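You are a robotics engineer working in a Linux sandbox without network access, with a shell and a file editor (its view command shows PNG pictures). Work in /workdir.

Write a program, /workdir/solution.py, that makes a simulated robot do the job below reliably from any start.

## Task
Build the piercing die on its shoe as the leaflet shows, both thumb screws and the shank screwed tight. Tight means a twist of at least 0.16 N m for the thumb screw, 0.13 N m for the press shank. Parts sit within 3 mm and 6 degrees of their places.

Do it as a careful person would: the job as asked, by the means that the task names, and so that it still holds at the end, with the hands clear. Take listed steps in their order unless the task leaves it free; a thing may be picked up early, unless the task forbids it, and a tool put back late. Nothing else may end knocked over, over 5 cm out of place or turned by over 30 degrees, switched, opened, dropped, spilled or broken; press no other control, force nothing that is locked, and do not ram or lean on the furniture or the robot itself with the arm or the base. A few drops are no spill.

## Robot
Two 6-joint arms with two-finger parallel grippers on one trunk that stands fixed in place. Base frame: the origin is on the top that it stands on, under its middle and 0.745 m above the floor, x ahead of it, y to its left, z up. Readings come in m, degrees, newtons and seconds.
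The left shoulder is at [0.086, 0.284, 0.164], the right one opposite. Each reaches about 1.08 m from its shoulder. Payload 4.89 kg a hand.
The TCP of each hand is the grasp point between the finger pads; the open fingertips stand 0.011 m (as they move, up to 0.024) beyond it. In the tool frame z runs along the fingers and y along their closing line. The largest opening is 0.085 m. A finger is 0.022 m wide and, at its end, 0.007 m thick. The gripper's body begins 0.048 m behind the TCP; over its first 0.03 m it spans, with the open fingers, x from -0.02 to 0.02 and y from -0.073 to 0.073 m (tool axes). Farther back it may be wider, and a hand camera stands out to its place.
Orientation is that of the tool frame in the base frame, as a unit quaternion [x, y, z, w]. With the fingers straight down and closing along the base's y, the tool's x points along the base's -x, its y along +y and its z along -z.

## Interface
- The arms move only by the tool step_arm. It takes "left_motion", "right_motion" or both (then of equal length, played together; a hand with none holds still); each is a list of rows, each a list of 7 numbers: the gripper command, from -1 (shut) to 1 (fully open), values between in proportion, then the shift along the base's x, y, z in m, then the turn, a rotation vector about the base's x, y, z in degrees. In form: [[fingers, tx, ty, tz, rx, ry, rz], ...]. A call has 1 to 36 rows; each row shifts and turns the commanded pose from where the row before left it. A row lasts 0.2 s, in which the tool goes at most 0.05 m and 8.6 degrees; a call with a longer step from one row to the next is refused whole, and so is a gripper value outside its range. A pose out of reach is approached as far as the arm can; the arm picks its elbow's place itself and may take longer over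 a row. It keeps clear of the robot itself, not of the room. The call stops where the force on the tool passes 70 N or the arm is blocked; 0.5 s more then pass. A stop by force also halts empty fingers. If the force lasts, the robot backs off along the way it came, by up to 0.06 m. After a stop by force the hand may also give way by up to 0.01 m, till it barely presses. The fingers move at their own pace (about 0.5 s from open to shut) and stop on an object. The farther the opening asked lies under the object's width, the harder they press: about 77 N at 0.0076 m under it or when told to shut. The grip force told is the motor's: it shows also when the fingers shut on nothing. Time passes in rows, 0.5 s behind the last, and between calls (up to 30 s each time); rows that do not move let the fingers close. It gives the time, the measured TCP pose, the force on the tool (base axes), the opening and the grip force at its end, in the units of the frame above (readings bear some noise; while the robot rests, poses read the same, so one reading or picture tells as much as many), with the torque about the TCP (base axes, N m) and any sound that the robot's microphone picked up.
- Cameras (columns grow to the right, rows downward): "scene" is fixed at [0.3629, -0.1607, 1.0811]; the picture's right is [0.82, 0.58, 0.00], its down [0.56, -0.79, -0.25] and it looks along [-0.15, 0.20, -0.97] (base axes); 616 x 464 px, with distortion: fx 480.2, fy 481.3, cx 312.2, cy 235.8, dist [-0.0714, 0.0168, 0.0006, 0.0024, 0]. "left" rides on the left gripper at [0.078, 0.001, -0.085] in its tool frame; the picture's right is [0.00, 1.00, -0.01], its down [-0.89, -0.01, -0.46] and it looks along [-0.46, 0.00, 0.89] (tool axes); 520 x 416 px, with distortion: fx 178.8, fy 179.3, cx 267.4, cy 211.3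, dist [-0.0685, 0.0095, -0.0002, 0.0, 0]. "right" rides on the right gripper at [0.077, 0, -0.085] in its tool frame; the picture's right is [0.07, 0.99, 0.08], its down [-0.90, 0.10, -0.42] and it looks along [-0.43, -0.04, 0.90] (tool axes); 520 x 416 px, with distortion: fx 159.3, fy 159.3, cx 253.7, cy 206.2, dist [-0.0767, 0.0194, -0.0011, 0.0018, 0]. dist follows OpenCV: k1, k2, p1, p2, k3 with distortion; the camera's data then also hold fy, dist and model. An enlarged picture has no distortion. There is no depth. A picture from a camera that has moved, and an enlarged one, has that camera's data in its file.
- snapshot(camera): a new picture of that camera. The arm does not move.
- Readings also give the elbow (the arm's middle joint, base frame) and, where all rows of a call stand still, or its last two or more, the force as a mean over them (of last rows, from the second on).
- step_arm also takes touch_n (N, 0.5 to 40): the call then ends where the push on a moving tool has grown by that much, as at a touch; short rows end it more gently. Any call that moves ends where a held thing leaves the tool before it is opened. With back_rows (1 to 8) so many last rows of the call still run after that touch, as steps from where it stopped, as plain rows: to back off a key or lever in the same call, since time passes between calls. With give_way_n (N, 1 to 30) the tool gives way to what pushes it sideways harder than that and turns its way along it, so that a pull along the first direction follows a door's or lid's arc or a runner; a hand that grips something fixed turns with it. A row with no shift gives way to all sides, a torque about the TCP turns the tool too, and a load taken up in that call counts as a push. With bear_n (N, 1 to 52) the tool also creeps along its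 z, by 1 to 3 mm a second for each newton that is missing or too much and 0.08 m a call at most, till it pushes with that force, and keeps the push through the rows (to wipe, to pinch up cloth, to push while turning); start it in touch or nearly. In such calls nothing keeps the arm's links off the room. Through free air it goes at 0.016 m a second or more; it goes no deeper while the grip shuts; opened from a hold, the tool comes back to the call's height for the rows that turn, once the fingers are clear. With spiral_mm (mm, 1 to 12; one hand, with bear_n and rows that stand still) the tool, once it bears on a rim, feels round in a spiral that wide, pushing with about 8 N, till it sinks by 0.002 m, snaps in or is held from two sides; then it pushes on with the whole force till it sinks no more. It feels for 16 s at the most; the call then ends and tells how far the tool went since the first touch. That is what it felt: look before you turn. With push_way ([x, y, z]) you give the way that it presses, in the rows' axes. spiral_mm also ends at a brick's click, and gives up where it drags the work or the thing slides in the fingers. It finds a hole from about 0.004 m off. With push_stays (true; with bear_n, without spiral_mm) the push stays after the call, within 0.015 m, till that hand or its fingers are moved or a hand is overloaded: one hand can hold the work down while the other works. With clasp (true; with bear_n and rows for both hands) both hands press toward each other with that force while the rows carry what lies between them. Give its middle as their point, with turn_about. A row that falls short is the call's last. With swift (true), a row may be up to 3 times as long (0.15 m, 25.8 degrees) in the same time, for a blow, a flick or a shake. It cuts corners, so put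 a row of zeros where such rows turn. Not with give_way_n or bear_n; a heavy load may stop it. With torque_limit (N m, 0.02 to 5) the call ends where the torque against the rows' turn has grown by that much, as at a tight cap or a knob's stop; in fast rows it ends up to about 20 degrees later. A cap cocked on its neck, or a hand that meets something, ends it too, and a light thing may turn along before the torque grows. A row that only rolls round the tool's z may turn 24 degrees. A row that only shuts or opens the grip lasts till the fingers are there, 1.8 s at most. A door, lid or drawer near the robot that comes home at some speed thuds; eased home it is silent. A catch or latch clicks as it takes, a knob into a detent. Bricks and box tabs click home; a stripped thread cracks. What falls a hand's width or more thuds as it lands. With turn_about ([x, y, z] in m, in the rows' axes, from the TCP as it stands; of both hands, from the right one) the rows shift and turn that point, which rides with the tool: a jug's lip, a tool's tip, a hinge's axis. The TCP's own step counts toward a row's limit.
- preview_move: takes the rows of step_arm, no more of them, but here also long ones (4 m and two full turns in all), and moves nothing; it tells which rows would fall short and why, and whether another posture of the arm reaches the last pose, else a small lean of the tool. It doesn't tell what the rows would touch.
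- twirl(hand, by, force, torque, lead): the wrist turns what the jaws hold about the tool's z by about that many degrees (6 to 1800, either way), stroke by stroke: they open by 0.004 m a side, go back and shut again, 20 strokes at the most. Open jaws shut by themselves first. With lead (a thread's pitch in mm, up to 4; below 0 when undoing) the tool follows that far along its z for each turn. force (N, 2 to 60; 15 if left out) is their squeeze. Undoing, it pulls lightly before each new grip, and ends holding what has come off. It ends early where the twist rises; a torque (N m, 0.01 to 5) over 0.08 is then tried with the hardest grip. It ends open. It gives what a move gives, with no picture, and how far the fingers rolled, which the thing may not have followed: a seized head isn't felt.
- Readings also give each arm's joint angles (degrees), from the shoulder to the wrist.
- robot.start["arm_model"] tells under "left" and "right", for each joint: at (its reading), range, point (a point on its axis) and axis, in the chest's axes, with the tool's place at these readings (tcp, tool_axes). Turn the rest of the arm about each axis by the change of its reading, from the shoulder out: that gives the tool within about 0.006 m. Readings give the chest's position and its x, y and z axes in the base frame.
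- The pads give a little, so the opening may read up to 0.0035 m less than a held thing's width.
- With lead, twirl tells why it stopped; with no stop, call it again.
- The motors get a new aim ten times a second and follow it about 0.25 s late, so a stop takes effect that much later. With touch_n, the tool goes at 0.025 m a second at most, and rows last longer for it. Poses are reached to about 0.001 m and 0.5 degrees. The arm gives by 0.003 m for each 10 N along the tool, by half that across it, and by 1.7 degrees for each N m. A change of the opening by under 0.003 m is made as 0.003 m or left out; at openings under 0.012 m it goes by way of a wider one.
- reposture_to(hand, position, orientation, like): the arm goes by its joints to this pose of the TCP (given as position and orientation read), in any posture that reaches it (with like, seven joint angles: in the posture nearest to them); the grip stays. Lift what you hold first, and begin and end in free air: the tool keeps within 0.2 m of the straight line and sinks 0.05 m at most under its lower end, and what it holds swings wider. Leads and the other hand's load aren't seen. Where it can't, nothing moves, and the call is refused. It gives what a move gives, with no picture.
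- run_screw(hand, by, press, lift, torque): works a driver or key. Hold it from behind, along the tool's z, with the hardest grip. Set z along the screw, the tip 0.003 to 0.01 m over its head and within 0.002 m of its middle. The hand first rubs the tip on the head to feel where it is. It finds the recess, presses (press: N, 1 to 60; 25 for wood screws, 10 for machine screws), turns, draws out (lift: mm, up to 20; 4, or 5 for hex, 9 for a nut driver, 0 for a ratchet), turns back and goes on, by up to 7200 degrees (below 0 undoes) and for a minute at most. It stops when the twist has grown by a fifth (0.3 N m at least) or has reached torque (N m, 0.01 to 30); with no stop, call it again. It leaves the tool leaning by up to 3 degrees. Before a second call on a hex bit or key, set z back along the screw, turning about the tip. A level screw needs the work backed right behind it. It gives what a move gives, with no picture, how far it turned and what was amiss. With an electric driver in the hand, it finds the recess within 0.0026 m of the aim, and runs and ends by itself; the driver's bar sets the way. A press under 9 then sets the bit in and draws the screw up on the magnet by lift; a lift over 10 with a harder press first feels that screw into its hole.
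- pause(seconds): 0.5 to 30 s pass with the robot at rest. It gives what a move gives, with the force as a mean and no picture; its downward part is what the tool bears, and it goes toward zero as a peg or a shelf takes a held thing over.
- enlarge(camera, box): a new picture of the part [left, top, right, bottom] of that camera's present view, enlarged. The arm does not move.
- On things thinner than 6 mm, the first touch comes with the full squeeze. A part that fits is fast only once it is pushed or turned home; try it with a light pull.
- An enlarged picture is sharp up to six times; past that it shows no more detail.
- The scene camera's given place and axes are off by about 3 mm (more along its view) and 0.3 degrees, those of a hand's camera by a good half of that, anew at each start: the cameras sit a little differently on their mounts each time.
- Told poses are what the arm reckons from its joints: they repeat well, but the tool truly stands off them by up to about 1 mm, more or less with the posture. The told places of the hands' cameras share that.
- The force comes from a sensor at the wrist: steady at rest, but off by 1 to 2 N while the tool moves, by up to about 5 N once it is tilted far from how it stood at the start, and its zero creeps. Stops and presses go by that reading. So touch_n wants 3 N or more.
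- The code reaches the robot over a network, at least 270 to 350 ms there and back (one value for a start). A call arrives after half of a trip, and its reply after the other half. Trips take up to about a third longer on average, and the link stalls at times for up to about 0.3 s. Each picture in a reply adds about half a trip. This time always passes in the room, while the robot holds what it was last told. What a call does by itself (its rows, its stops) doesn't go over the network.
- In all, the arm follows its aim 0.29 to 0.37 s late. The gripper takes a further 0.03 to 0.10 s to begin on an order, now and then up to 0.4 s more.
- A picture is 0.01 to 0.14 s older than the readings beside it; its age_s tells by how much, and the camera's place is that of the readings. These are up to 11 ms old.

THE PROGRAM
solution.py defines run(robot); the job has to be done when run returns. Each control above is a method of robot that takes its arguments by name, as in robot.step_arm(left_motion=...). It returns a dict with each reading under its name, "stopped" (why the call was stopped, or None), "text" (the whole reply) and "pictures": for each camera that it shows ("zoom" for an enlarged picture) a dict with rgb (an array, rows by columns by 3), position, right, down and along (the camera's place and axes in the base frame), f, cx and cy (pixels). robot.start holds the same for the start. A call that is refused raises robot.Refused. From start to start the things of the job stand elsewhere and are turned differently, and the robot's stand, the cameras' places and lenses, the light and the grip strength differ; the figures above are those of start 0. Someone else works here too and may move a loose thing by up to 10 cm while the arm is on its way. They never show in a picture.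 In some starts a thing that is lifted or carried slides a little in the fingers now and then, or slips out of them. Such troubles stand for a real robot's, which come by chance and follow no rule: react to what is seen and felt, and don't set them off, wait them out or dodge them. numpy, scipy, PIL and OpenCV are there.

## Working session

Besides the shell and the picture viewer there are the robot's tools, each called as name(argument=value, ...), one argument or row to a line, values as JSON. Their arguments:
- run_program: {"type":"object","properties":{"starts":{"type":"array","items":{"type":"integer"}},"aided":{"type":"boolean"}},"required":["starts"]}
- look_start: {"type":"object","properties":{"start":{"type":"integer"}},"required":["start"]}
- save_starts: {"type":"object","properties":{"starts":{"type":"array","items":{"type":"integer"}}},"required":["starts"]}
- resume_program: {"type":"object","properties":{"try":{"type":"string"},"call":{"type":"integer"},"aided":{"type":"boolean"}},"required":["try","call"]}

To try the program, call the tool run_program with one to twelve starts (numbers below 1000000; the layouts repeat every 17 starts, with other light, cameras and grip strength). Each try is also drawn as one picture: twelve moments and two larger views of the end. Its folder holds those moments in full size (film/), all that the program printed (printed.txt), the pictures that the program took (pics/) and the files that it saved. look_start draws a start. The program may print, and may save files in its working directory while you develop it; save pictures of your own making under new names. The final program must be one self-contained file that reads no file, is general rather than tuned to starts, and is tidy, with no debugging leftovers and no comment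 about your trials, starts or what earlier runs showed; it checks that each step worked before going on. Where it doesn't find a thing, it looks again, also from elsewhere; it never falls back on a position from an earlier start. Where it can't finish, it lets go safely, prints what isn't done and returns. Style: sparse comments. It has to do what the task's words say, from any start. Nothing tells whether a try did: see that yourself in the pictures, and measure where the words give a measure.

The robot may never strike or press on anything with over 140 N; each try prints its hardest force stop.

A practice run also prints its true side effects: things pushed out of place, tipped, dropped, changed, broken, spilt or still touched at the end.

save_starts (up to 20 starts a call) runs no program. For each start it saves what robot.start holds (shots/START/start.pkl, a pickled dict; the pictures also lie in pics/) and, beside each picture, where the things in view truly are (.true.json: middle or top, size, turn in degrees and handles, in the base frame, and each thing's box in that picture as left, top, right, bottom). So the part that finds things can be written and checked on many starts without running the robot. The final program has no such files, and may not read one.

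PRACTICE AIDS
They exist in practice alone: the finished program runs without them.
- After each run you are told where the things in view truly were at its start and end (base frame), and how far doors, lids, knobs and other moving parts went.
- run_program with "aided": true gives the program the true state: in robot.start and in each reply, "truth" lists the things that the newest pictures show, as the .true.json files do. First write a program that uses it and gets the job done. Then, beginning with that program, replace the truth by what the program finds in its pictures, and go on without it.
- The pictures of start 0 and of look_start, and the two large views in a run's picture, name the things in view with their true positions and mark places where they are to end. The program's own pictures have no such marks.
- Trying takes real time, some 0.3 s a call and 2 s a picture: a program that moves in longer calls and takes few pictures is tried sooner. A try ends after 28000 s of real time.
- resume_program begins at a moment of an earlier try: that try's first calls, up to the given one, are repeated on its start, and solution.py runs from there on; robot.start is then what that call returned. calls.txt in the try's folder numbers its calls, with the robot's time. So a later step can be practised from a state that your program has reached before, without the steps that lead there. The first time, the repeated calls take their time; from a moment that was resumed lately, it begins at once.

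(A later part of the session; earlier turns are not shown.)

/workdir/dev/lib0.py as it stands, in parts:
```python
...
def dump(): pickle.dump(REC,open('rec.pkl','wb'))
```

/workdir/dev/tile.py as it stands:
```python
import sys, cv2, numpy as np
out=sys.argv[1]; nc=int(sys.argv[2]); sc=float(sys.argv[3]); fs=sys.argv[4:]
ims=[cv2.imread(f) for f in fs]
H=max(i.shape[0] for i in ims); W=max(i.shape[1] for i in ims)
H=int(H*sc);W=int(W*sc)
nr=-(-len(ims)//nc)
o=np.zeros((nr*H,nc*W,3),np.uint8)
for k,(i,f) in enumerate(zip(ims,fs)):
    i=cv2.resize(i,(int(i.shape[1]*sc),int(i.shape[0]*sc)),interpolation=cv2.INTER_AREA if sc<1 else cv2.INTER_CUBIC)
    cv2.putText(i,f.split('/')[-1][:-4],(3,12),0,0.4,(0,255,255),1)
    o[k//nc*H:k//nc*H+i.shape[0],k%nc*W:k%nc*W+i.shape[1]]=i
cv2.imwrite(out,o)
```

View /workdir/dev/t.png

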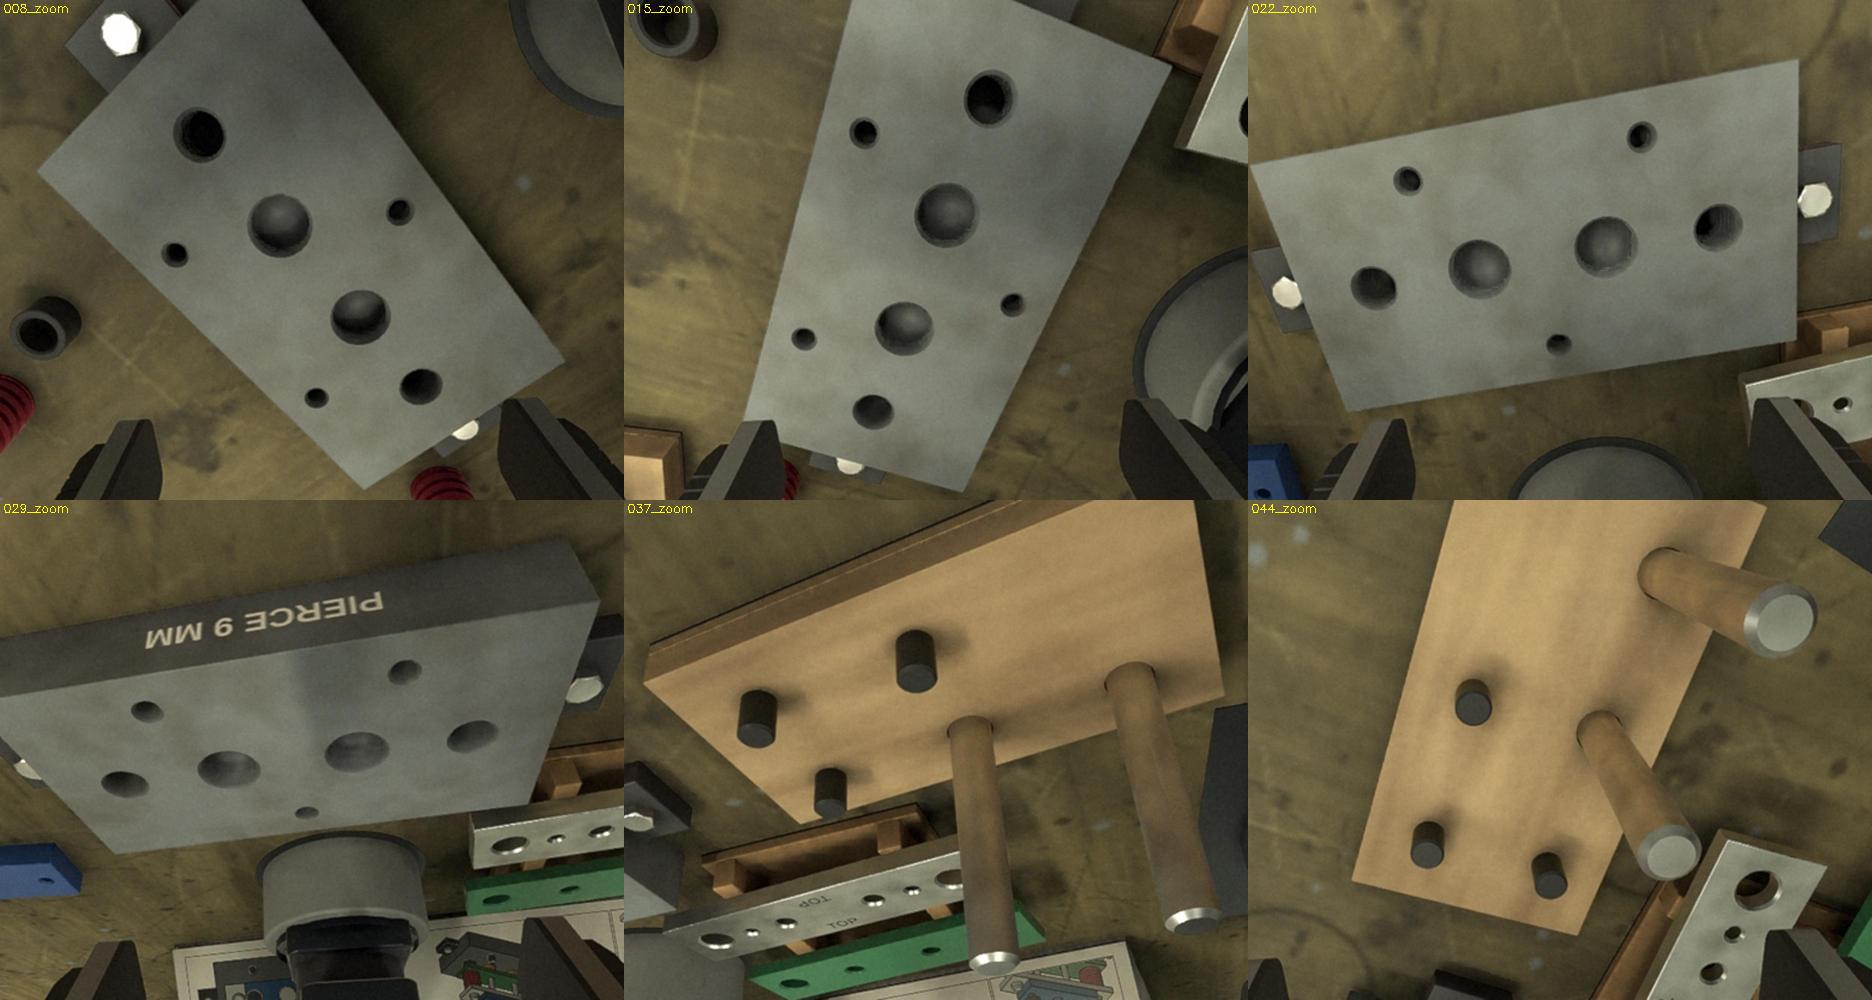

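View /workdir/dev/t2.png

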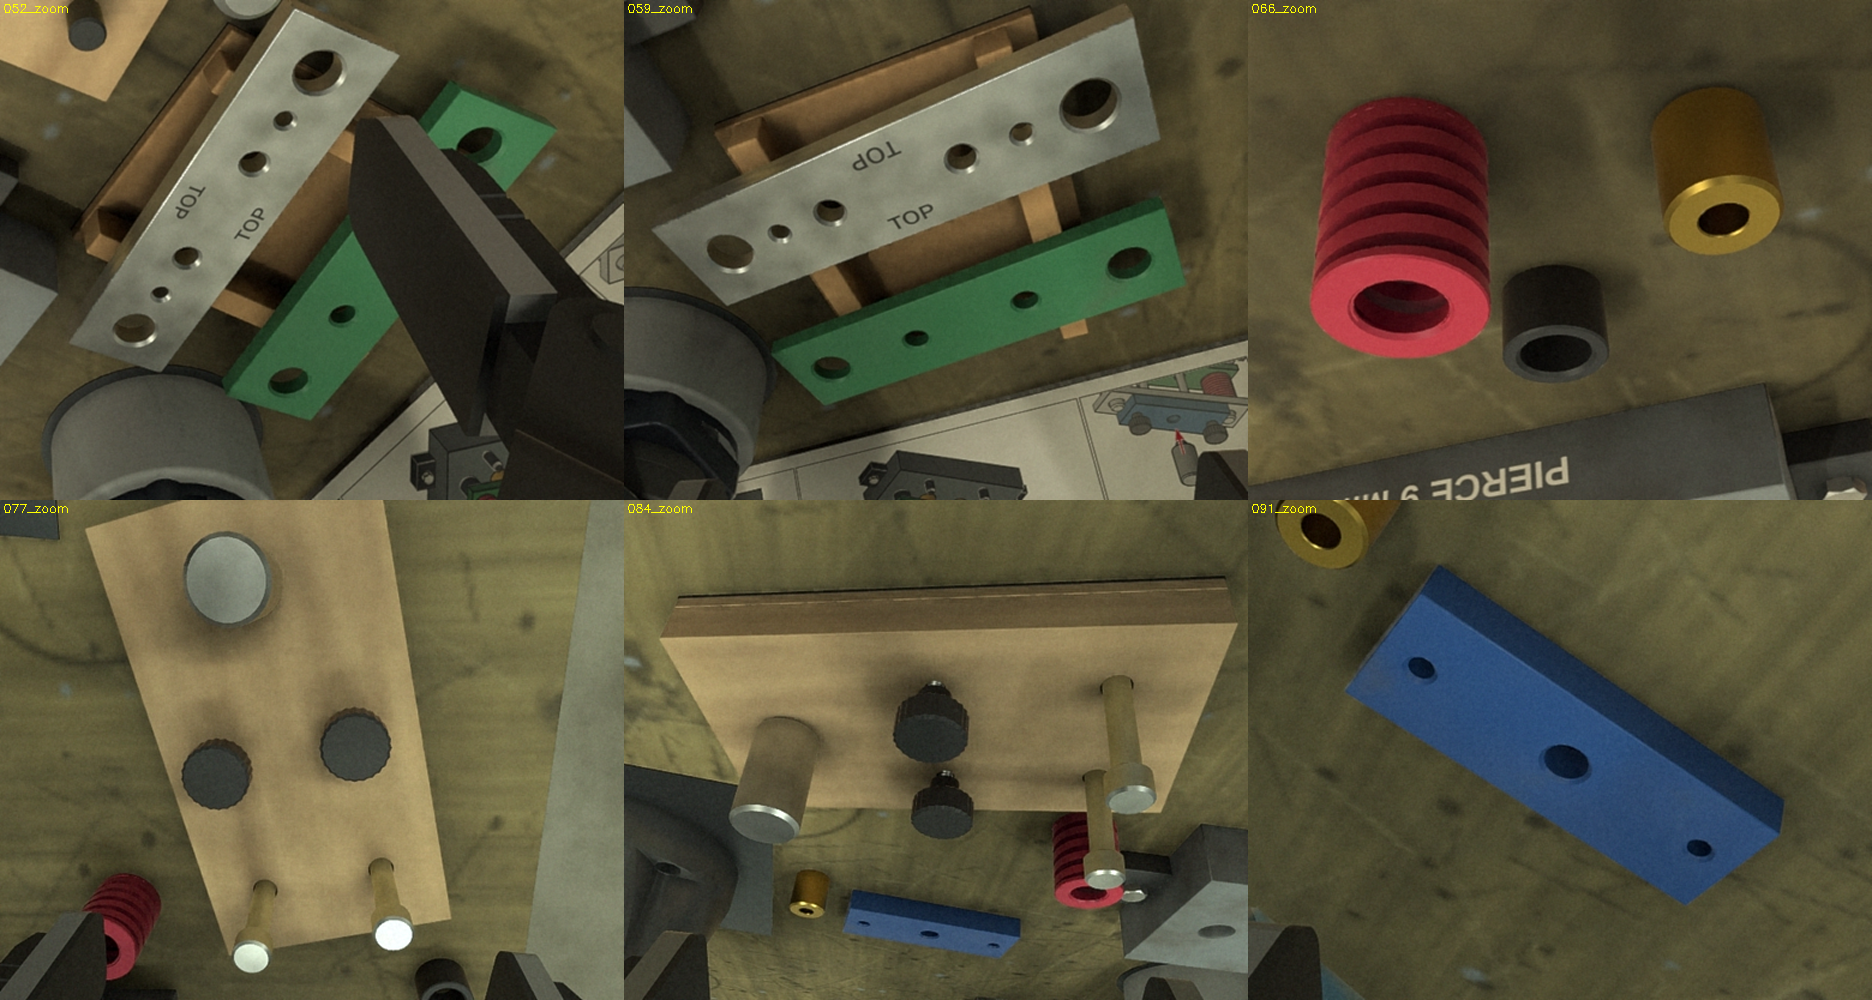

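```bash
cd /workdir
cat > solution.py <<'E'
import numpy as np, cv2, pickle, time
from scipy.spatial.transform import Rotation as Rot
def down(yaw):
    return Rot.from_euler('z',yaw,degrees=True)*Rot.from_quat([0,1,0,0])
def proj(p, X):
    d=np.asarray(X,float)-p['position']
    z=d@p['along']; x=d@p['right']/z; y=d@p['down']/z
    if 'dist' in p:
        k1,k2,p1,p2,k3=p['dist']; r2=x*x+y*y; g=1+k1*r2+k2*r2*r2+k3*r2**3
        x,y=x*g+2*p1*x*y+p2*(r2+2*x*x), y*g+p1*(r2+2*y*y)+2*p2*x*y
    return np.stack([x*p['f']+p['cx'], y*p.get('fy',p['f'])+p['cy']],-1)
REC=[]
def run(robot):
    last=dict(robot.start); t0=time.time()
    def pose(h): return np.array(last[h+'_position']),Rot.from_quat(last[h+'_orientation'])
    mount={}
    for h in('left','right'):
        p,R=pose(h); c=dict(robot.start['pictures'][h])
        c['position']=R.inv().apply(c['position']-p)
        for k in('right','down','along'): c[k]=R.inv().apply(c[k])
        mount[h]=c
    def cam(h):
        if h=='scene': return robot.start['pictures'][h]
        p,R=pose(h); c=dict(mount[h]); c['position']=p+R.apply(c['position'])
        for k in('right','down','along'): c[k]=R.apply(c[k])
        return c
    def keep(r,h,tag):
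        for c,p in r['pictures'].items():
            REC.append(dict(tag=tag,cam=h,zoom=c=='zoom',pic=p,truth=r.get('truth'),state={k:v for k,v in last.items() if k not in('pictures','truth','text','arm_model')}))
    def zoom(h,pts,tag):
        c=cam(h); uv=proj(c,pts); H,W=c['rgb'].shape[:2]
        lo=np.maximum(uv.min(0),0); hi=np.minimum(uv.max(0),[W,H])
        keep(robot.enlarge(camera=h,box=[int(lo[0]),int(lo[1]),int(hi[0]),int(hi[1])]),h,tag)
    def disc(x,y,z,r): return [[x+r*np.cos(a),y+r*np.sin(a),z] for a in np.arange(12)*np.pi/6]
    def go(h,x,y,z,yaw):
        sd=1 if h=='right' else -1; base=np.array([0.06,-0.42*sd])
        p0,R0=pose(h); q=last[h+'_joint angles']; y0=sd*(q[0]-q[6])
        pol=lambda p:(np.arctan2(p[1]-base[1],p[0]-base[0]),np.hypot(p[0]-base[0],p[1]-base[1]),p[2])
        a=np.array([*pol(p0),y0]); b=np.array([*pol([x,y,z]),yaw])
        n=int(max(abs(yaw-y0)/8,np.linalg.norm([(b[0]-a[0])*max(a[1],b[1]),b[1]-a[1],b[2]-a[2]])/0.045))+1
        rows=[]
        for t in np.arange(1,n+1)/n:
            v=a+(b-a)*t; p=np.array([base[0]+v[1]*np.cos(v[0]),base[1]+v[1]*np.sin(v[0]),v[2]]); R=down(v[3])
            rows.append([1.0,*map(float,p-p0),*map(float,(R*R0.inv()).as_rotvec(degrees=True))]); p0,R0=p,R
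        rows.append([1,0,0,0,0,0,0])
        for i in range(0,len(rows),36):
            r=robot.step_arm(**{h+'_motion':rows[i:i+36]}); last.update(r)
            if r['stopped']: print(h,x,y,z,yaw,r['stopped']); break
    try:
        keep(robot.start,'start','start')
        zoom('scene',[[-0.08,-0.25,0],[-0.08,0.3,0],[-0.25,-0.25,0.25],[-0.25,0.3,0.25]],'leaflet')
        go('left',0.23,0.826,0.35,85); keep(robot.snapshot(camera='left'),'left','park')
        for tag,(x,y),c in (('A',(0.3,-0.2),(0.26,-0.27)),('E',(0.11,-0.13),(0.04,-0.19)),('B',(0.25,0.05),(0.25,0.0)),('C',(0.27,0.29),(0.26,0.28)),('D',(0.1,0.24),(0.04,0.21))):
            go('right',x,y,0.22,90)
            keep(robot.snapshot(camera='right'),'right',tag)
            zoom('right',disc(*c,0,0.16),tag)
        keep(robot.snapshot(camera='scene'),'scene','D')
        go('right',0.2,0.1,0.2,90)
        for yaw,off,z in ((180,0.04,0.15),(225,0.0,0.15),(135,0.08,0.2),(45,0.03,0.15),(-45,0.07,0.15)):
            go('right',0.17+off*np.cos(np.radians(yaw)),off*np.sin(np.radians(yaw)),z,yaw)
            zoom('right',disc(0.165,0,0.025,0.11),'shoe')
    finally:
        pickle.dump(REC,open('rec.pkl','wb'))
    print(round(time.time()-t0))
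E
```

```text
(no output)
```

run_program(
  starts=[0,1,2,3,4,5,6,7,8],
  aided=true,
)

```text
start 0: the program ran to its end; ended at 45 s after 30 calls; force stops 0; side effects: none; picture: runs/006_start0/film.png
truly, at the start (base frame, m): guide pillar middle [0.225, -0.335, 0.052], turned 137.0 degrees; die button middle [0.204, -0.139, 0.006], turned 107.0 degrees; spacer ring middle [0.274, 0.027, 0.004], turned 89.0 degrees; die spring middle [0.266, -0.054, 0.013], turned 86.0 degrees; piercing punch middle [0.235, 0.193, 0.03], turned 38.0 degrees; guide pillar middle [0.231, -0.278, 0.052], turned -24.0 degrees; die button middle [0.086, 0.227, 0.006], turned 70.0 degrees; spacer ring middle [0.317, 0.09, 0.004], turned 50.0 degrees; die spring middle [0.014, 0.281, 0.013], turned 112.0 degrees; piercing punch middle [0.28, 0.177, 0.03], turned 177.0 degrees; gauge pin middle [0.237, -0.221, 0.015], turned -24.0 degrees; gauge pin middle [0.278, -0.283, 0.015], turned 180.0 degrees; gauge pin middle [0.284, -0.226, 0.015], turned 7.0 degrees; stripper plate middle [0.08, -0.141, 0.02], turned -51.0 degrees; punch plate middle [-0.025, -0.177, 0.021], turned -80.0 degrees; top plate middle [0.024, 0.179, 0.002], turned 120.0 degrees
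truly, at the end (base frame, m): guide pillar middle [0.225, -0.335, 0.052], turned 137.0 degrees; die button middle [0.204, -0.139, 0.006], turned 107.0 degrees; spacer ring middle [0.274, 0.027, 0.004], turned 89.0 degrees; die spring middle [0.266, -0.054, 0.013], turned 86.0 degrees; piercing punch middle [0.235, 0.193, 0.03], turned 38.0 degrees; die button middle [0.086, 0.227, 0.006], turned 70.0 degrees; spacer ring middle [0.317, 0.09, 0.004], turned 50.0 degrees; die spring middle [0.014, 0.281, 0.013], turned 112.0 degrees; piercing punch middle [0.28, 0.177, 0.03], turned 177.0 degrees; gauge pin middle [0.278, -0.283, 0.015], turned 180.0 degrees; gauge pin middle [0.284, -0.226, 0.015], turned 7.0 degrees; stripper plate middle [0.08, -0.141, 0.02], turned -51.0 degrees; punch plate middle [-0.025, -0.177, 0.021], turned -80.0 degrees; top plate middle [0.024, 0.179, 0.002], turned 120.0 degrees; thumb screw middle [0.254, 0.247, 0.019], turned 142.0 degrees; thumb screw middle [0.299, 0.231, 0.019], turned 179.0 degrees
34

start 1: the program ran to its end; ended at 43 s after 30 calls; force stops 0; side effects: none; picture: runs/006_start1/film.png
truly, at the start (base frame, m): guide pillar middle [0.215, -0.344, 0.049], turned -63.0 degrees; die button middle [0.036, 0.235, 0.004], turned 114.0 degrees; spacer ring middle [0.222, -0.085, 0.002], turned 64.0 degrees; die spring middle [0.131, 0.155, 0.011], turned 82.0 degrees; piercing punch middle [0.226, 0.27, 0.028], turned -33.0 degrees; guide pillar middle [0.222, -0.289, 0.049], turned 126.0 degrees; die button middle [0.308, -0.069, 0.004], turned 113.0 degrees; spacer ring middle [0.245, 0.078, 0.002], turned 63.0 degrees; die spring middle [0.188, -0.129, 0.011], turned 70.0 degrees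; piercing punch middle [0.267, 0.247, 0.028], turned -133.0 degrees; gauge pin middle [0.229, -0.233, 0.013], turned 48.0 degrees; gauge pin middle [0.268, -0.294, 0.013], turned -29.0 degrees; gauge pin middle [0.275, -0.239, 0.013], turned 153.0 degrees; stripper plate middle [0.096, -0.179, 0.016], turned -121.0 degrees; top plate middle [0.047, 0.122, 0.0], turned 77.0 degrees; thumb screw middle [0.254, 0.318, 0.017], turned 172.0 degrees
truly, at the end (base frame, m): guide pillar middle [0.215, -0.344, 0.049], turned -63.0 degrees; die button middle [0.036, 0.235, 0.004], turned 114.0 degrees; spacer ring middle [0.222, -0.085, 0.002], turned 64.0 degrees; die spring middle [0.131, 0.155, 0.011], turned 82.0 degrees; guide pillar middle [0.222, -0.289, 0.049], turned 126.0 degrees; die button middle [0.308, -0.069, 0.004], turned 113.0 degrees; spacer ring middle [0.245, 0.078, 0.002], turned 63.0 degrees; die spring middle [0.188, -0.129, 0.011], turned 70.0 degrees; piercing punch middle [0.267, 0.247, 0.028], turned -133.0 degrees; gauge pin middle [0.229, -0.233, 0.013], turned 48.0 degrees; gauge pin middle [0.268, -0.294, 0.013], turned -29.0 degrees; gauge pin middle [0.275, -0.239, 0.013], turned 153.0 degrees; stripper plate middle [0.096, -0.179, 0.016], turned -121.0 degrees; punch plate middle [-0.007, -0.158, 0.017], turned 87.0 degrees; top plate middle [0.047, 0.122, 0.0], turned 77.0 degrees; thumb screw middle [0.294, 0.295, 0.017], turned 139.0 degrees
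33

start 2: the program ran to its end; ended at 43 s after 30 calls; force stops 0; side effects: none; picture: runs/006_start2/film.png
truly, at the start (base frame, m): guide pillar middle [0.268, -0.283, 0.051], turned -175.0 degrees; die button middle [0.155, 0.147, 0.005], turned 68.0 degrees; spacer ring middle [0.236, -0.144, 0.002], turned 150.0 degrees; die spring middle [0.352, 0.01, 0.012], turned 99.0 degrees; piercing punch middle [0.226, 0.201, 0.029], turned -163.0 degrees; guide pillar middle [0.277, -0.226, 0.051], turned -28.0 degrees; die button middle [0.277, 0.103, 0.005], turned 92.0 degrees; spacer ring middle [0.323, 0.089, 0.002], turned 104.0 degrees; die spring middle [0.077, 0.163, 0.012], turned 139.0 degrees; piercing punch middle [0.274, 0.196, 0.029], turned 13.0 degrees; gauge pin middle [0.285, -0.17, 0.014], turned -160.0 degrees; gauge pin middle [0.324, -0.233, 0.014], turned 66.0 degrees; gauge pin middle [0.332, -0.177, 0.014], turned 160.0 degrees; stripper plate middle [0.05, -0.205, 0.018], turned -76.0 degrees; punch plate middle [0.124, -0.176, 0.019], turned -70.0 degrees; top plate middle [-0.027, 0.155, 0.001], turned 131.0 degrees
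truly, at the end (base frame, m): guide pillar middle [0.268, -0.283, 0.051], turned -175.0 degrees; die button middle [0.155, 0.147, 0.005], turned 68.0 degrees; spacer ring middle [0.236, -0.144, 0.002], turned 150.0 degrees; die spring middle [0.352, 0.01, 0.012], turned 99.0 degrees; piercing punch middle [0.226, 0.201, 0.029], turned -163.0 degrees; guide pillar middle [0.277, -0.226, 0.051], turned -28.0 degrees; die button middle [0.277, 0.103, 0.005], turned 92.0 degrees; spacer ring middle [0.323, 0.089, 0.002], turned 104.0 degrees; die spring middle [0.077, 0.163, 0.012], turned 139.0 degrees; piercing punch middle [0.274, 0.196, 0.029], turned 13.0 degrees; gauge pin middle [0.285, -0.17, 0.014], turned -160.0 degrees; gauge pin middle [0.324, -0.233, 0.014], turned 66.0 degrees; gauge pin middle [0.332, -0.177, 0.014], turned 160.0 degrees; stripper plate middle [0.05, -0.205, 0.018], turned -76.0 degrees; punch plate middle [0.124, -0.176, 0.019], turned -70.0 degrees; top plate middle [-0.027, 0.155, 0.001], turned 131.0 degrees
33

start 3: the program ran to its end; ended at 45 s after 30 calls; force stops 0; side effects: none; picture: runs/006_start3/film.png
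truly, at the start (base frame, m): guide pillar middle [0.277, -0.294, 0.05], turned 135.0 degrees; die button middle [0.242, -0.104, 0.006], turned 132.0 degrees; spacer ring middle [0.317, -0.106, 0.003], turned 81.0 degrees; die spring middle [0.118, 0.239, 0.012], turned 95.0 degrees; piercing punch middle [0.212, 0.209, 0.029], turned 103.0 degrees; guide pillar middle [0.262, -0.24, 0.05], turned -79.0 degrees; die button middle [0.216, 0.131, 0.006], turned 103.0 degrees; spacer ring middle [0.306, 0.096, 0.003], turned 100.0 degrees; die spring middle [0.076, 0.273, 0.012], turned 76.0 degrees; piercing punch middle [0.259, 0.206, 0.029], turned -140.0 degrees; gauge pin middle [0.247, -0.187, 0.014], turned 120.0 degrees; gauge pin middle [0.307, -0.227, 0.014], turned -69.0 degrees; gauge pin middle [0.292, -0.174, 0.014], turned 176.0 degrees; stripper plate middle [0.1, -0.221, 0.017], turned -66.0 degrees; punch plate middle [0.035, -0.237, 0.018], turned 112.0 degrees; top plate middle [0.042, 0.178, 0.001], turned 91.0 degrees
truly, at the end (base frame, m): guide pillar middle [0.277, -0.294, 0.05], turned 135.0 degrees; die button middle [0.242, -0.104, 0.006], turned 132.0 degrees; spacer ring middle [0.317, -0.106, 0.003], turned 81.0 degrees; die spring middle [0.118, 0.239, 0.012], turned 95.0 degrees; piercing punch middle [0.212, 0.209, 0.029], turned 103.0 degrees; guide pillar middle [0.262, -0.24, 0.05], turned -79.0 degrees; die button middle [0.216, 0.131, 0.006], turned 103.0 degrees; spacer ring middle [0.306, 0.096, 0.003], turned 100.0 degrees; die spring middle [0.076, 0.273, 0.012], turned 76.0 degrees; piercing punch middle [0.259, 0.206, 0.029], turned -140.0 degrees; gauge pin middle [0.247, -0.187, 0.014], turned 120.0 degrees;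 gauge pin middle [0.307, -0.227, 0.014], turned -69.0 degrees; gauge pin middle [0.292, -0.174, 0.014], turned 176.0 degrees; stripper plate middle [0.1, -0.221, 0.017], turned -66.0 degrees; punch plate middle [0.035, -0.237, 0.018], turned 112.0 degrees; top plate middle [0.042, 0.178, 0.001], turned 91.0 degrees
33

start 4: the program ran to its end; ended at 42 s after 30 calls; force stops 0; side effects: none; picture: runs/006_start4/film.png
truly, at the start (base frame, m): guide pillar middle [0.243, -0.244, 0.053], turned -38.0 degrees; die button middle [0.278, -0.064, 0.007], turned 98.0 degrees; spacer ring middle [0.231, 0.062, 0.004], turned 54.0 degrees; die spring middle [0.146, 0.241, 0.014], turned 102.0 degrees; piercing punch middle [0.267, 0.198, 0.031], turned 99.0 degrees; guide pillar middle [0.241, -0.185, 0.053], turned 135.0 degrees; die button middle [0.292, 0.017, 0.007], turned 110.0 degrees; spacer ring middle [0.265, -0.017, 0.004], turned 107.0 degrees; piercing punch middle [0.316, 0.194, 0.031], turned 120.0 degrees; gauge pin middle [0.239, -0.127, 0.016], turned -151.0 degrees; gauge pin middle [0.289, -0.184, 0.016], turned 62.0 degrees; gauge pin middle [0.288, -0.126, 0.016], turned -15.0 degrees; stripper plate middle [0.017, -0.192, 0.019], turned -108.0 degrees; punch plate middle [0.125, -0.171, 0.02], turned 82.0 degrees; top plate middle [0.045, 0.18, 0.002], turned 75.0 degrees; thumb screw middle [0.272, 0.256, 0.02], turned 33.0 degrees
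truly, at the end (base frame, m): guide pillar middle [0.243, -0.244, 0.053], turned -38.0 degrees; die button middle [0.278, -0.064, 0.007], turned 98.0 degrees; spacer ring middle [0.231, 0.062, 0.004], turned 54.0 degrees; die spring middle [0.146, 0.241, 0.014], turned 102.0 degrees; piercing punch middle [0.267, 0.198, 0.031], turned 99.0 degrees; guide pillar middle [0.241, -0.185, 0.053], turned 135.0 degrees; die button middle [0.292, 0.017, 0.007], turned 110.0 degrees; spacer ring middle [0.265, -0.017, 0.004], turned 107.0 degrees; die spring middle [0.07, 0.305, 0.014], turned 76.0 degrees; piercing punch middle [0.316, 0.194, 0.031], turned 120.0 degrees; gauge pin middle [0.239, -0.127, 0.016], turned -151.0 degrees; gauge pin middle [0.289, -0.184, 0.016], turned 62.0 degrees; gauge pin middle [0.288, -0.126, 0.016], turned -15.0 degrees; stripper plate middle [0.017, -0.192, 0.019], turned -108.0 degrees; punch plate middle [0.125, -0.171, 0.02], turned 82.0 degrees; top plate middle [0.045, 0.18, 0.002], turned 75.0 degrees
32

start 5: the program ran to its end; ended at 44 s after 30 calls; force stops 0; side effects: none; picture: runs/006_start5/film.png
truly, at the start (base frame, m): guide pillar middle [0.232, -0.32, 0.052], turned 87.0 degrees; die button middle [0.137, 0.262, 0.005], turned 101.0 degrees; spacer ring middle [0.293, 0.048, 0.002], turned 86.0 degrees; die spring middle [0.053, 0.192, 0.012], turned 106.0 degrees; piercing punch middle [0.241, 0.255, 0.029], turned 24.0 degrees; guide pillar middle [0.219, -0.262, 0.052], turned 132.0 degrees; die button middle [0.262, 0.175, 0.005], turned 118.0 degrees; spacer ring middle [0.233, 0.056, 0.002], turned 123.0 degrees; die spring middle [0.216, 0.115, 0.012], turned 81.0 degrees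; piercing punch middle [0.288, 0.27, 0.029], turned -167.0 degrees; gauge pin middle [0.206, -0.204, 0.013], turned 132.0 degrees; gauge pin middle [0.267, -0.251, 0.013], turned 78.0 degrees; gauge pin middle [0.254, -0.194, 0.013], turned -124.0 degrees; stripper plate middle [0.019, -0.185, 0.017], turned 98.0 degrees; punch plate middle [0.132, -0.186, 0.018], turned -112.0 degrees; top plate middle [-0.012, 0.184, 0.0], turned 88.0 degrees
truly, at the end (base frame, m): guide pillar middle [0.232, -0.32, 0.052], turned 87.0 degrees; die button middle [0.137, 0.262, 0.005], turned 101.0 degrees; spacer ring middle [0.293, 0.048, 0.002], turned 86.0 degrees; die spring middle [0.053, 0.192, 0.012], turned 106.0 degrees; piercing punch middle [0.241, 0.255, 0.029], turned 24.0 degrees; guide pillar middle [0.219, -0.262, 0.052], turned 132.0 degrees; die button middle [0.262, 0.175, 0.005], turned 118.0 degrees; spacer ring middle [0.233, 0.056, 0.002], turned 123.0 degrees; die spring middle [0.216, 0.115, 0.012], turned 81.0 degrees; piercing punch middle [0.288, 0.27, 0.029], turned -167.0 degrees; gauge pin middle [0.206, -0.204, 0.013], turned 132.0 degrees; gauge pin middle [0.267, -0.251, 0.013], turned 78.0 degrees; gauge pin middle [0.254, -0.194, 0.013], turned -124.0 degrees; stripper plate middle [0.019, -0.185, 0.017], turned 98.0 degrees; punch plate middle [0.132, -0.186, 0.018], turned -112.0 degrees; top plate middle [-0.012, 0.184, 0.0], turned 88.0 degrees
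34

start 6: the program ran to its end; ended at 43 s after 30 calls; force stops 0; side effects: none; picture: runs/006_start6/film.png
truly, at the start (base frame, m): guide pillar middle [0.304, -0.282, 0.054], turned -140.0 degrees; die button middle [0.353, 0.109, 0.007], turned 122.0 degrees; spacer ring middle [0.369, -0.067, 0.004], turned 142.0 degrees; die spring middle [0.175, 0.196, 0.014], turned 102.0 degrees; piercing punch middle [0.265, 0.191, 0.031], turned -142.0 degrees; guide pillar middle [0.296, -0.224, 0.054], turned -42.0 degrees; die button middle [0.328, 0.0, 0.007], turned 90.0 degrees; spacer ring middle [0.308, 0.078, 0.004], turned 69.0 degrees; die spring middle [0.157, 0.264, 0.014], turned 86.0 degrees; piercing punch middle [0.313, 0.187, 0.031], turned 121.0 degrees; gauge pin middle [0.289, -0.166, 0.016], turned 168.0 degrees; gauge pin middle [0.345, -0.218, 0.016], turned -60.0 degrees; gauge pin middle [0.338, -0.16, 0.016], turned -114.0 degrees; stripper plate middle [0.129, -0.173, 0.017], turned 142.0 degrees; punch plate middle [0.057, -0.243, 0.018], turned -62.0 degrees; top plate middle [0.047, 0.254, 0.002], turned 52.0 degrees
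truly, at the end (base frame, m): guide pillar middle [0.304, -0.282, 0.054], turned -140.0 degrees; die button middle [0.353, 0.109, 0.007], turned 122.0 degrees; spacer ring middle [0.369, -0.067, 0.004], turned 142.0 degrees; die spring middle [0.175, 0.196, 0.014], turned 102.0 degrees; piercing punch middle [0.265, 0.191, 0.031], turned -142.0 degrees; guide pillar middle [0.296, -0.224, 0.054], turned -42.0 degrees; die button middle [0.328, 0.0, 0.007], turned 90.0 degrees; spacer ring middle [0.308, 0.078, 0.004], turned 69.0 degrees; die spring middle [0.157, 0.264, 0.014], turned 86.0 degrees; piercing punch middle [0.313, 0.187, 0.031], turned 121.0 degrees; gauge pin middle [0.289, -0.166, 0.016], turned 168.0 degrees; gauge pin middle [0.345, -0.218, 0.016], turned -60.0 degrees; gauge pin middle [0.338, -0.16, 0.016], turned -114.0 degrees; stripper plate middle [0.129, -0.173, 0.017], turned 142.0 degrees; punch plate middle [0.057, -0.243, 0.018], turned -62.0 degrees; top plate middle [0.047, 0.254, 0.002], turned 52.0 degrees
right 0.11 -0.13 0.22 90 stopped in row 4 (right hand): the arm was blocked; the commanded pose is now the measured one
33

start 7: the program ran to its end; ended at 44 s after 30 calls; force stops 0; side effects: none; picture: runs/006_start7/film.png
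truly, at the start (base frame, m): guide pillar middle [0.255, -0.289, 0.049], turned -94.0 degrees; die button middle [0.262, -0.075, 0.002], turned 116.0 degrees; spacer ring middle [0.317, -0.028, -0.001], turned 84.0 degrees; die spring middle [0.142, 0.166, 0.009], turned 111.0 degrees; piercing punch middle [0.235, 0.24, 0.027], turned 90.0 degrees; guide pillar middle [0.248, -0.231, 0.049], turned 95.0 degrees; die button middle [0.291, 0.035, 0.002], turned 61.0 degrees; spacer ring middle [0.281, -0.008, -0.001], turned 101.0 degrees; die spring middle [0.133, 0.297, 0.009], turned 87.0 degrees; piercing punch middle [0.284, 0.243, 0.027], turned -76.0 degrees; gauge pin middle [0.242, -0.173, 0.011], turned 0.0 degrees; gauge pin middle [0.297, -0.225, 0.011], turned 81.0 degrees; gauge pin middle [0.29, -0.167, 0.011], turned -134.0 degrees; stripper plate middle [0.062, -0.144, 0.014], turned -85.0 degrees; punch plate middle [-0.02, -0.156, 0.015], turned -88.0 degrees; top plate middle [0.047, 0.161, -0.003], turned 136.0 degrees
truly, at the end (base frame, m): guide pillar middle [0.255, -0.289, 0.049], turned -94.0 degrees; die button middle [0.262, -0.075, 0.002], turned 116.0 degrees; spacer ring middle [0.317, -0.028, -0.001], turned 84.0 degrees; die spring middle [0.142, 0.166, 0.009], turned 111.0 degrees; piercing punch middle [0.235, 0.24, 0.027], turned 90.0 degrees; guide pillar middle [0.248, -0.231, 0.049], turned 95.0 degrees; die button middle [0.291, 0.035, 0.002], turned 61.0 degrees; spacer ring middle [0.281, -0.008, -0.001], turned 101.0 degrees; die spring middle [0.133, 0.297, 0.009], turned 87.0 degrees; piercing punch middle [0.284, 0.243, 0.027], turned -76.0 degrees; gauge pin middle [0.242, -0.173, 0.011], turned 0.0 degrees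; gauge pin middle [0.297, -0.225, 0.011], turned 81.0 degrees; gauge pin middle [0.29, -0.167, 0.011], turned -134.0 degrees; stripper plate middle [0.062, -0.144, 0.014], turned -85.0 degrees; punch plate middle [-0.02, -0.156, 0.015], turned -88.0 degrees; top plate middle [0.047, 0.161, -0.003], turned 136.0 degrees
33

start 8: the program ran to its end; ended at 43 s after 30 calls; force stops 0; side effects: none; picture: runs/006_start8/film.png
truly, at the start (base frame, m): guide pillar middle [0.241, -0.289, 0.05], turned 128.0 degrees; die button middle [0.309, -0.023, 0.006], turned 112.0 degrees; spacer ring middle [0.26, 0.08, 0.003], turned 66.0 degrees; die spring middle [0.09, 0.182, 0.012], turned 127.0 degrees; piercing punch middle [0.221, 0.246, 0.029], turned 99.0 degrees; guide pillar middle [0.238, -0.233, 0.05], turned -25.0 degrees; die button middle [0.305, -0.087, 0.006], turned 109.0 degrees; spacer ring middle [0.214, 0.137, 0.003], turned 81.0 degrees; die spring middle [0.015, 0.252, 0.012], turned 105.0 degrees; piercing punch middle [0.268, 0.247, 0.029], turned -92.0 degrees; gauge pin middle [0.235, -0.177, 0.014], turned -6.0 degrees; gauge pin middle [0.285, -0.231, 0.014], turned -142.0 degrees; gauge pin middle [0.281, -0.175, 0.014], turned -75.0 degrees; stripper plate middle [0.063, -0.256, 0.019], turned -46.0 degrees; punch plate middle [0.123, -0.195, 0.02], turned -43.0 degrees; top plate middle [-0.07, 0.239, 0.001], turned 49.0 degrees
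truly, at the end (base frame, m): die button middle [0.309, -0.023, 0.006], turned 112.0 degrees; spacer ring middle [0.26, 0.08, 0.003], turned 66.0 degrees; die spring middle [0.09, 0.182, 0.012], turned 127.0 degrees; piercing punch middle [0.221, 0.246, 0.029], turned 99.0 degrees; guide pillar middle [0.238, -0.233, 0.05], turned -25.0 degrees; die button middle [0.305, -0.087, 0.006], turned 109.0 degrees; spacer ring middle [0.214, 0.137, 0.003], turned 81.0 degrees; die spring middle [0.015, 0.252, 0.012], turned 105.0 degrees; piercing punch middle [0.268, 0.247, 0.029], turned -92.0 degrees; gauge pin middle [0.235, -0.177, 0.014], turned -6.0 degrees; gauge pin middle [0.285, -0.231, 0.014], turned -142.0 degrees; gauge pin middle [0.281, -0.175, 0.014], turned -75.0 degrees; stripper plate middle [0.063, -0.256, 0.019], turned -46.0 degrees; punch plate middle [0.123, -0.195, 0.02], turned -43.0 degrees; top plate middle [-0.07, 0.239, 0.001], turned 49.0 degrees; thumb screw middle [0.219, 0.302, 0.018], turned -165.0 degrees
33
```

```bash
ls /workdir/runs
```

```text
002_start1
003_start11
004_start11
005_start11
006_start0
006_start1
006_start2
006_start3
006_start4
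006_start5
006_start6
006_start7
006_start8
```

```bash
cd /workdir && cp solution.py dev/survey_collect.py; python3 dev/tile.py dev/t.png 5 0.62 $(ls runs/006_start6/pics/*.png | tail -n +4); python3 -c "
import pickle
R=pickle.load(open('runs/006_start6/rec.pkl','rb'))
for r in R[3:]:
    if r['zoom']: print(r['tag'],r['pic']['f'],r['state']['right_position'],r['state']['right_orientation'],r['state']['right_joint angles'])
"
```

```text
leaflet 1051.6 [0.5457, -0.131, 0.2548] [0.001, 1.0, -0.001, 0.0] [17.1, 9.1, 0.0, 93.7, 102.7, 90.1, 17.1]
A 312.9 [0.3003, -0.2003, 0.2201] [-0.706, 0.708, 0.002, -0.001] [18.0, -25.9, 0.0, 128.2, 102.1, 89.8, -71.9]
E 359.6 [0.242, -0.1624, 0.2186] [-0.706, 0.708, -0.007, -0.002] [30.3, -27.5, 0.0, 129.4, 101.8, 90.9, -59.5]
B 333.2 [0.2497, 0.0495, 0.2206] [-0.706, 0.708, -0.002, 0.001] [52.7, 2.3, 0.0, 106.4, 108.8, 90.2, -37.1]
C 424.9 [0.2692, 0.239, 0.2194] [-0.707, 0.708, 0.004, -0.001] [61.1, 27.3, 0.0, 74.5, 101.8, 89.6, -28.8]
D 362.2 [0.2695, 0.2387, 0.2195] [-0.707, 0.708, 0.004, -0.001] [61.0, 27.2, 0.0, 74.7, 101.9, 89.5, -28.9]
shoe 365.0 [0.1299, 0.0003, 0.1514] [1.0, 0.0, 0.001, -0.003] [62.2, -5.0, 0.0, 124.8, 120.0, 89.9, -117.8]
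shoe 430.6 [0.1699, 0.0002, 0.1498] [0.923, 0.386, -0.001, 0.001] [57.5, -3.4, 0.0, 123.4, 119.8, 90.1, -167.9]
shoe 393.6 [0.1127, 0.0564, 0.1996] [0.924, -0.383, -0.001, 0.004] [67.4, -0.2, 0.0, 112.1, 111.5, 89.9, -67.5]
shoe 375.3 [0.1913, 0.021, 0.1506] [-0.382, 0.924, 0.0, -0.002] [56.4, 0.2, 0.0, 119.9, 119.9, 89.9, 11.4]
shoe 319.7 [0.2192, -0.0489, 0.1506] [0.384, 0.923, -0.003, 0.0] [47.5, -8.0, 0.0, 127.3, 118.8, 90.1, 92.6]
```

View /workdir/dev/t.png

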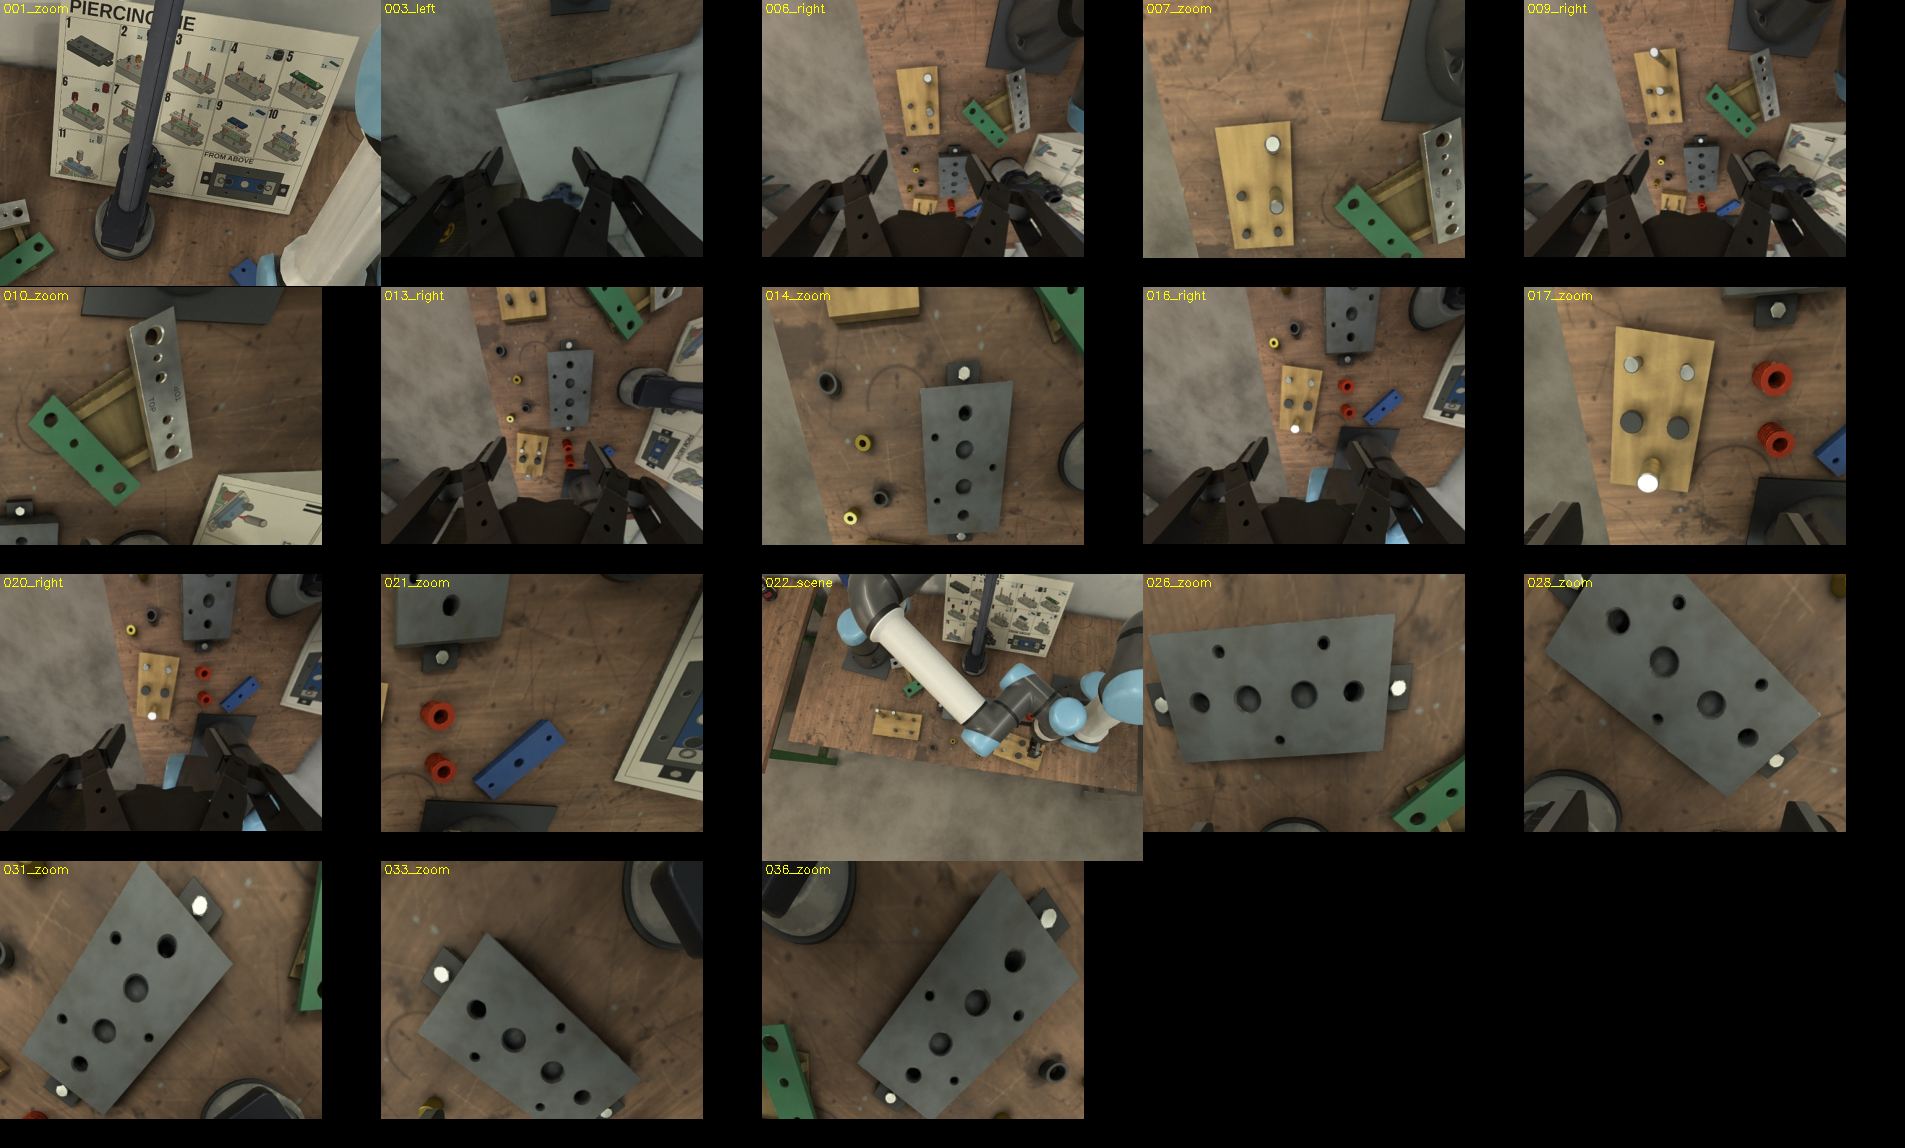

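```bash
cd /workdir && python3 -c "
import pickle
R=pickle.load(open('runs/005_start11/rec.pkl','rb'))
for r in R[8:16:2]:
    print(r['tag'],r['state']['right_position'],r['state']['right_joint angles'],r['state']['right_elbow'])
for s in range(9):
  R=pickle.load(open(f'runs/006_start{s}/rec.pkl','rb'))
  for r in R[3:]:
    if r['zoom'] and r['tag']=='E': print(s,r['state']['right_position'],r['state']['right_joint angles'],r['state']['right_elbow'])
"
python3 - <<'E'
s=open('/workdir/dev/survey_collect.py').read()
i=s.index('    try:\n')
s=s[:i]+'''    def tilt(h,deg):
        p,R=pose(h); w=R.apply([0,1,0])*deg/12
        r=robot.step_arm(**{h+'_motion':[[1,0,0,0,*map(float,w)]]*12}); last.update(r)
    go('left',0.5,0.3,0.4,0); go('right',0.5,-0.3,0.4,0)
    go('left',0.45,0.15,0.45,-170); tilt('left',-60)
    keep(robot.snapshot(camera='left'),'left','w')
    go('right',0.45,-0.15,0.45,170); tilt('right',-60)
    keep(robot.snapshot(camera='right'),'right','w')
    pickle.dump(REC,open('rec.pkl','wb'))
'''
open('/workdir/solution.py','w').write(s)
E
```

```text
rack [0.2943, -0.2351, 0.1674] [4.3, -7.5, 0.0, 122.2, 80.2, 82.2, -168.1] [0.0039, -0.417, 0.5851]
rack [0.2294, -0.2105, 0.1643] [19.3, -34.5, 0.0, 140.1, 103.7, 88.2, -103.1] [-0.1702, -0.4929, 0.5139]
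plates [0.2165, -0.1964, 0.1612] [24.4, -33.3, 0.0, 140.1, 105.1, 88.8, -106.6] [-0.1549, -0.5101, 0.5192]
plates [0.1147, -0.1594, 0.1627] [29.7, -30.1, 0.0, 137.3, 87.5, 74.4, -143.2] [-0.1291, -0.5199, 0.532]
0 [0.1102, -0.1305, 0.2193] [53.1, -31.8, 0.0, 131.1, 99.0, 90.0, -37.1] [-0.08, -0.5951, 0.5249]
1 [0.1095, -0.1302, 0.2198] [53.2, -32.3, 0.0, 131.4, 99.6, 90.1, -36.8] [-0.082, -0.598, 0.5231]
2 [0.1098, -0.1304, 0.2198] [53.3, -31.8, 0.0, 131.0, 99.1, 90.2, -36.9] [-0.0789, -0.5952, 0.5252]
3 [0.1103, -0.1296, 0.2199] [53.3, -31.6, 0.0, 130.9, 99.0, 90.3, -36.6] [-0.078, -0.5938, 0.526]
4 [0.1101, -0.1305, 0.2201] [52.9, -32.2, 0.0, 131.3, 99.2, 89.8, -37.2] [-0.0818, -0.5969, 0.524]
5 [0.1093, -0.1306, 0.2199] [53.2, -31.9, 0.0, 131.1, 99.0, 90.0, -37.1] [-0.0801, -0.596, 0.525]
6 [0.242, -0.1624, 0.2186] [30.3, -27.5, 0.0, 129.4, 101.8, 90.9, -59.5] [-0.113, -0.5128, 0.541]
7 [0.1097, -0.1303, 0.22] [53.1, -31.9, 0.0, 131.1, 99.0, 90.0, -36.7] [-0.0799, -0.596, 0.5249]
8 [0.1104, -0.131, 0.2198] [52.8, -32.2, 0.0, 131.3, 99.1, 89.8, -37.3] [-0.083, -0.5959, 0.5239]
```

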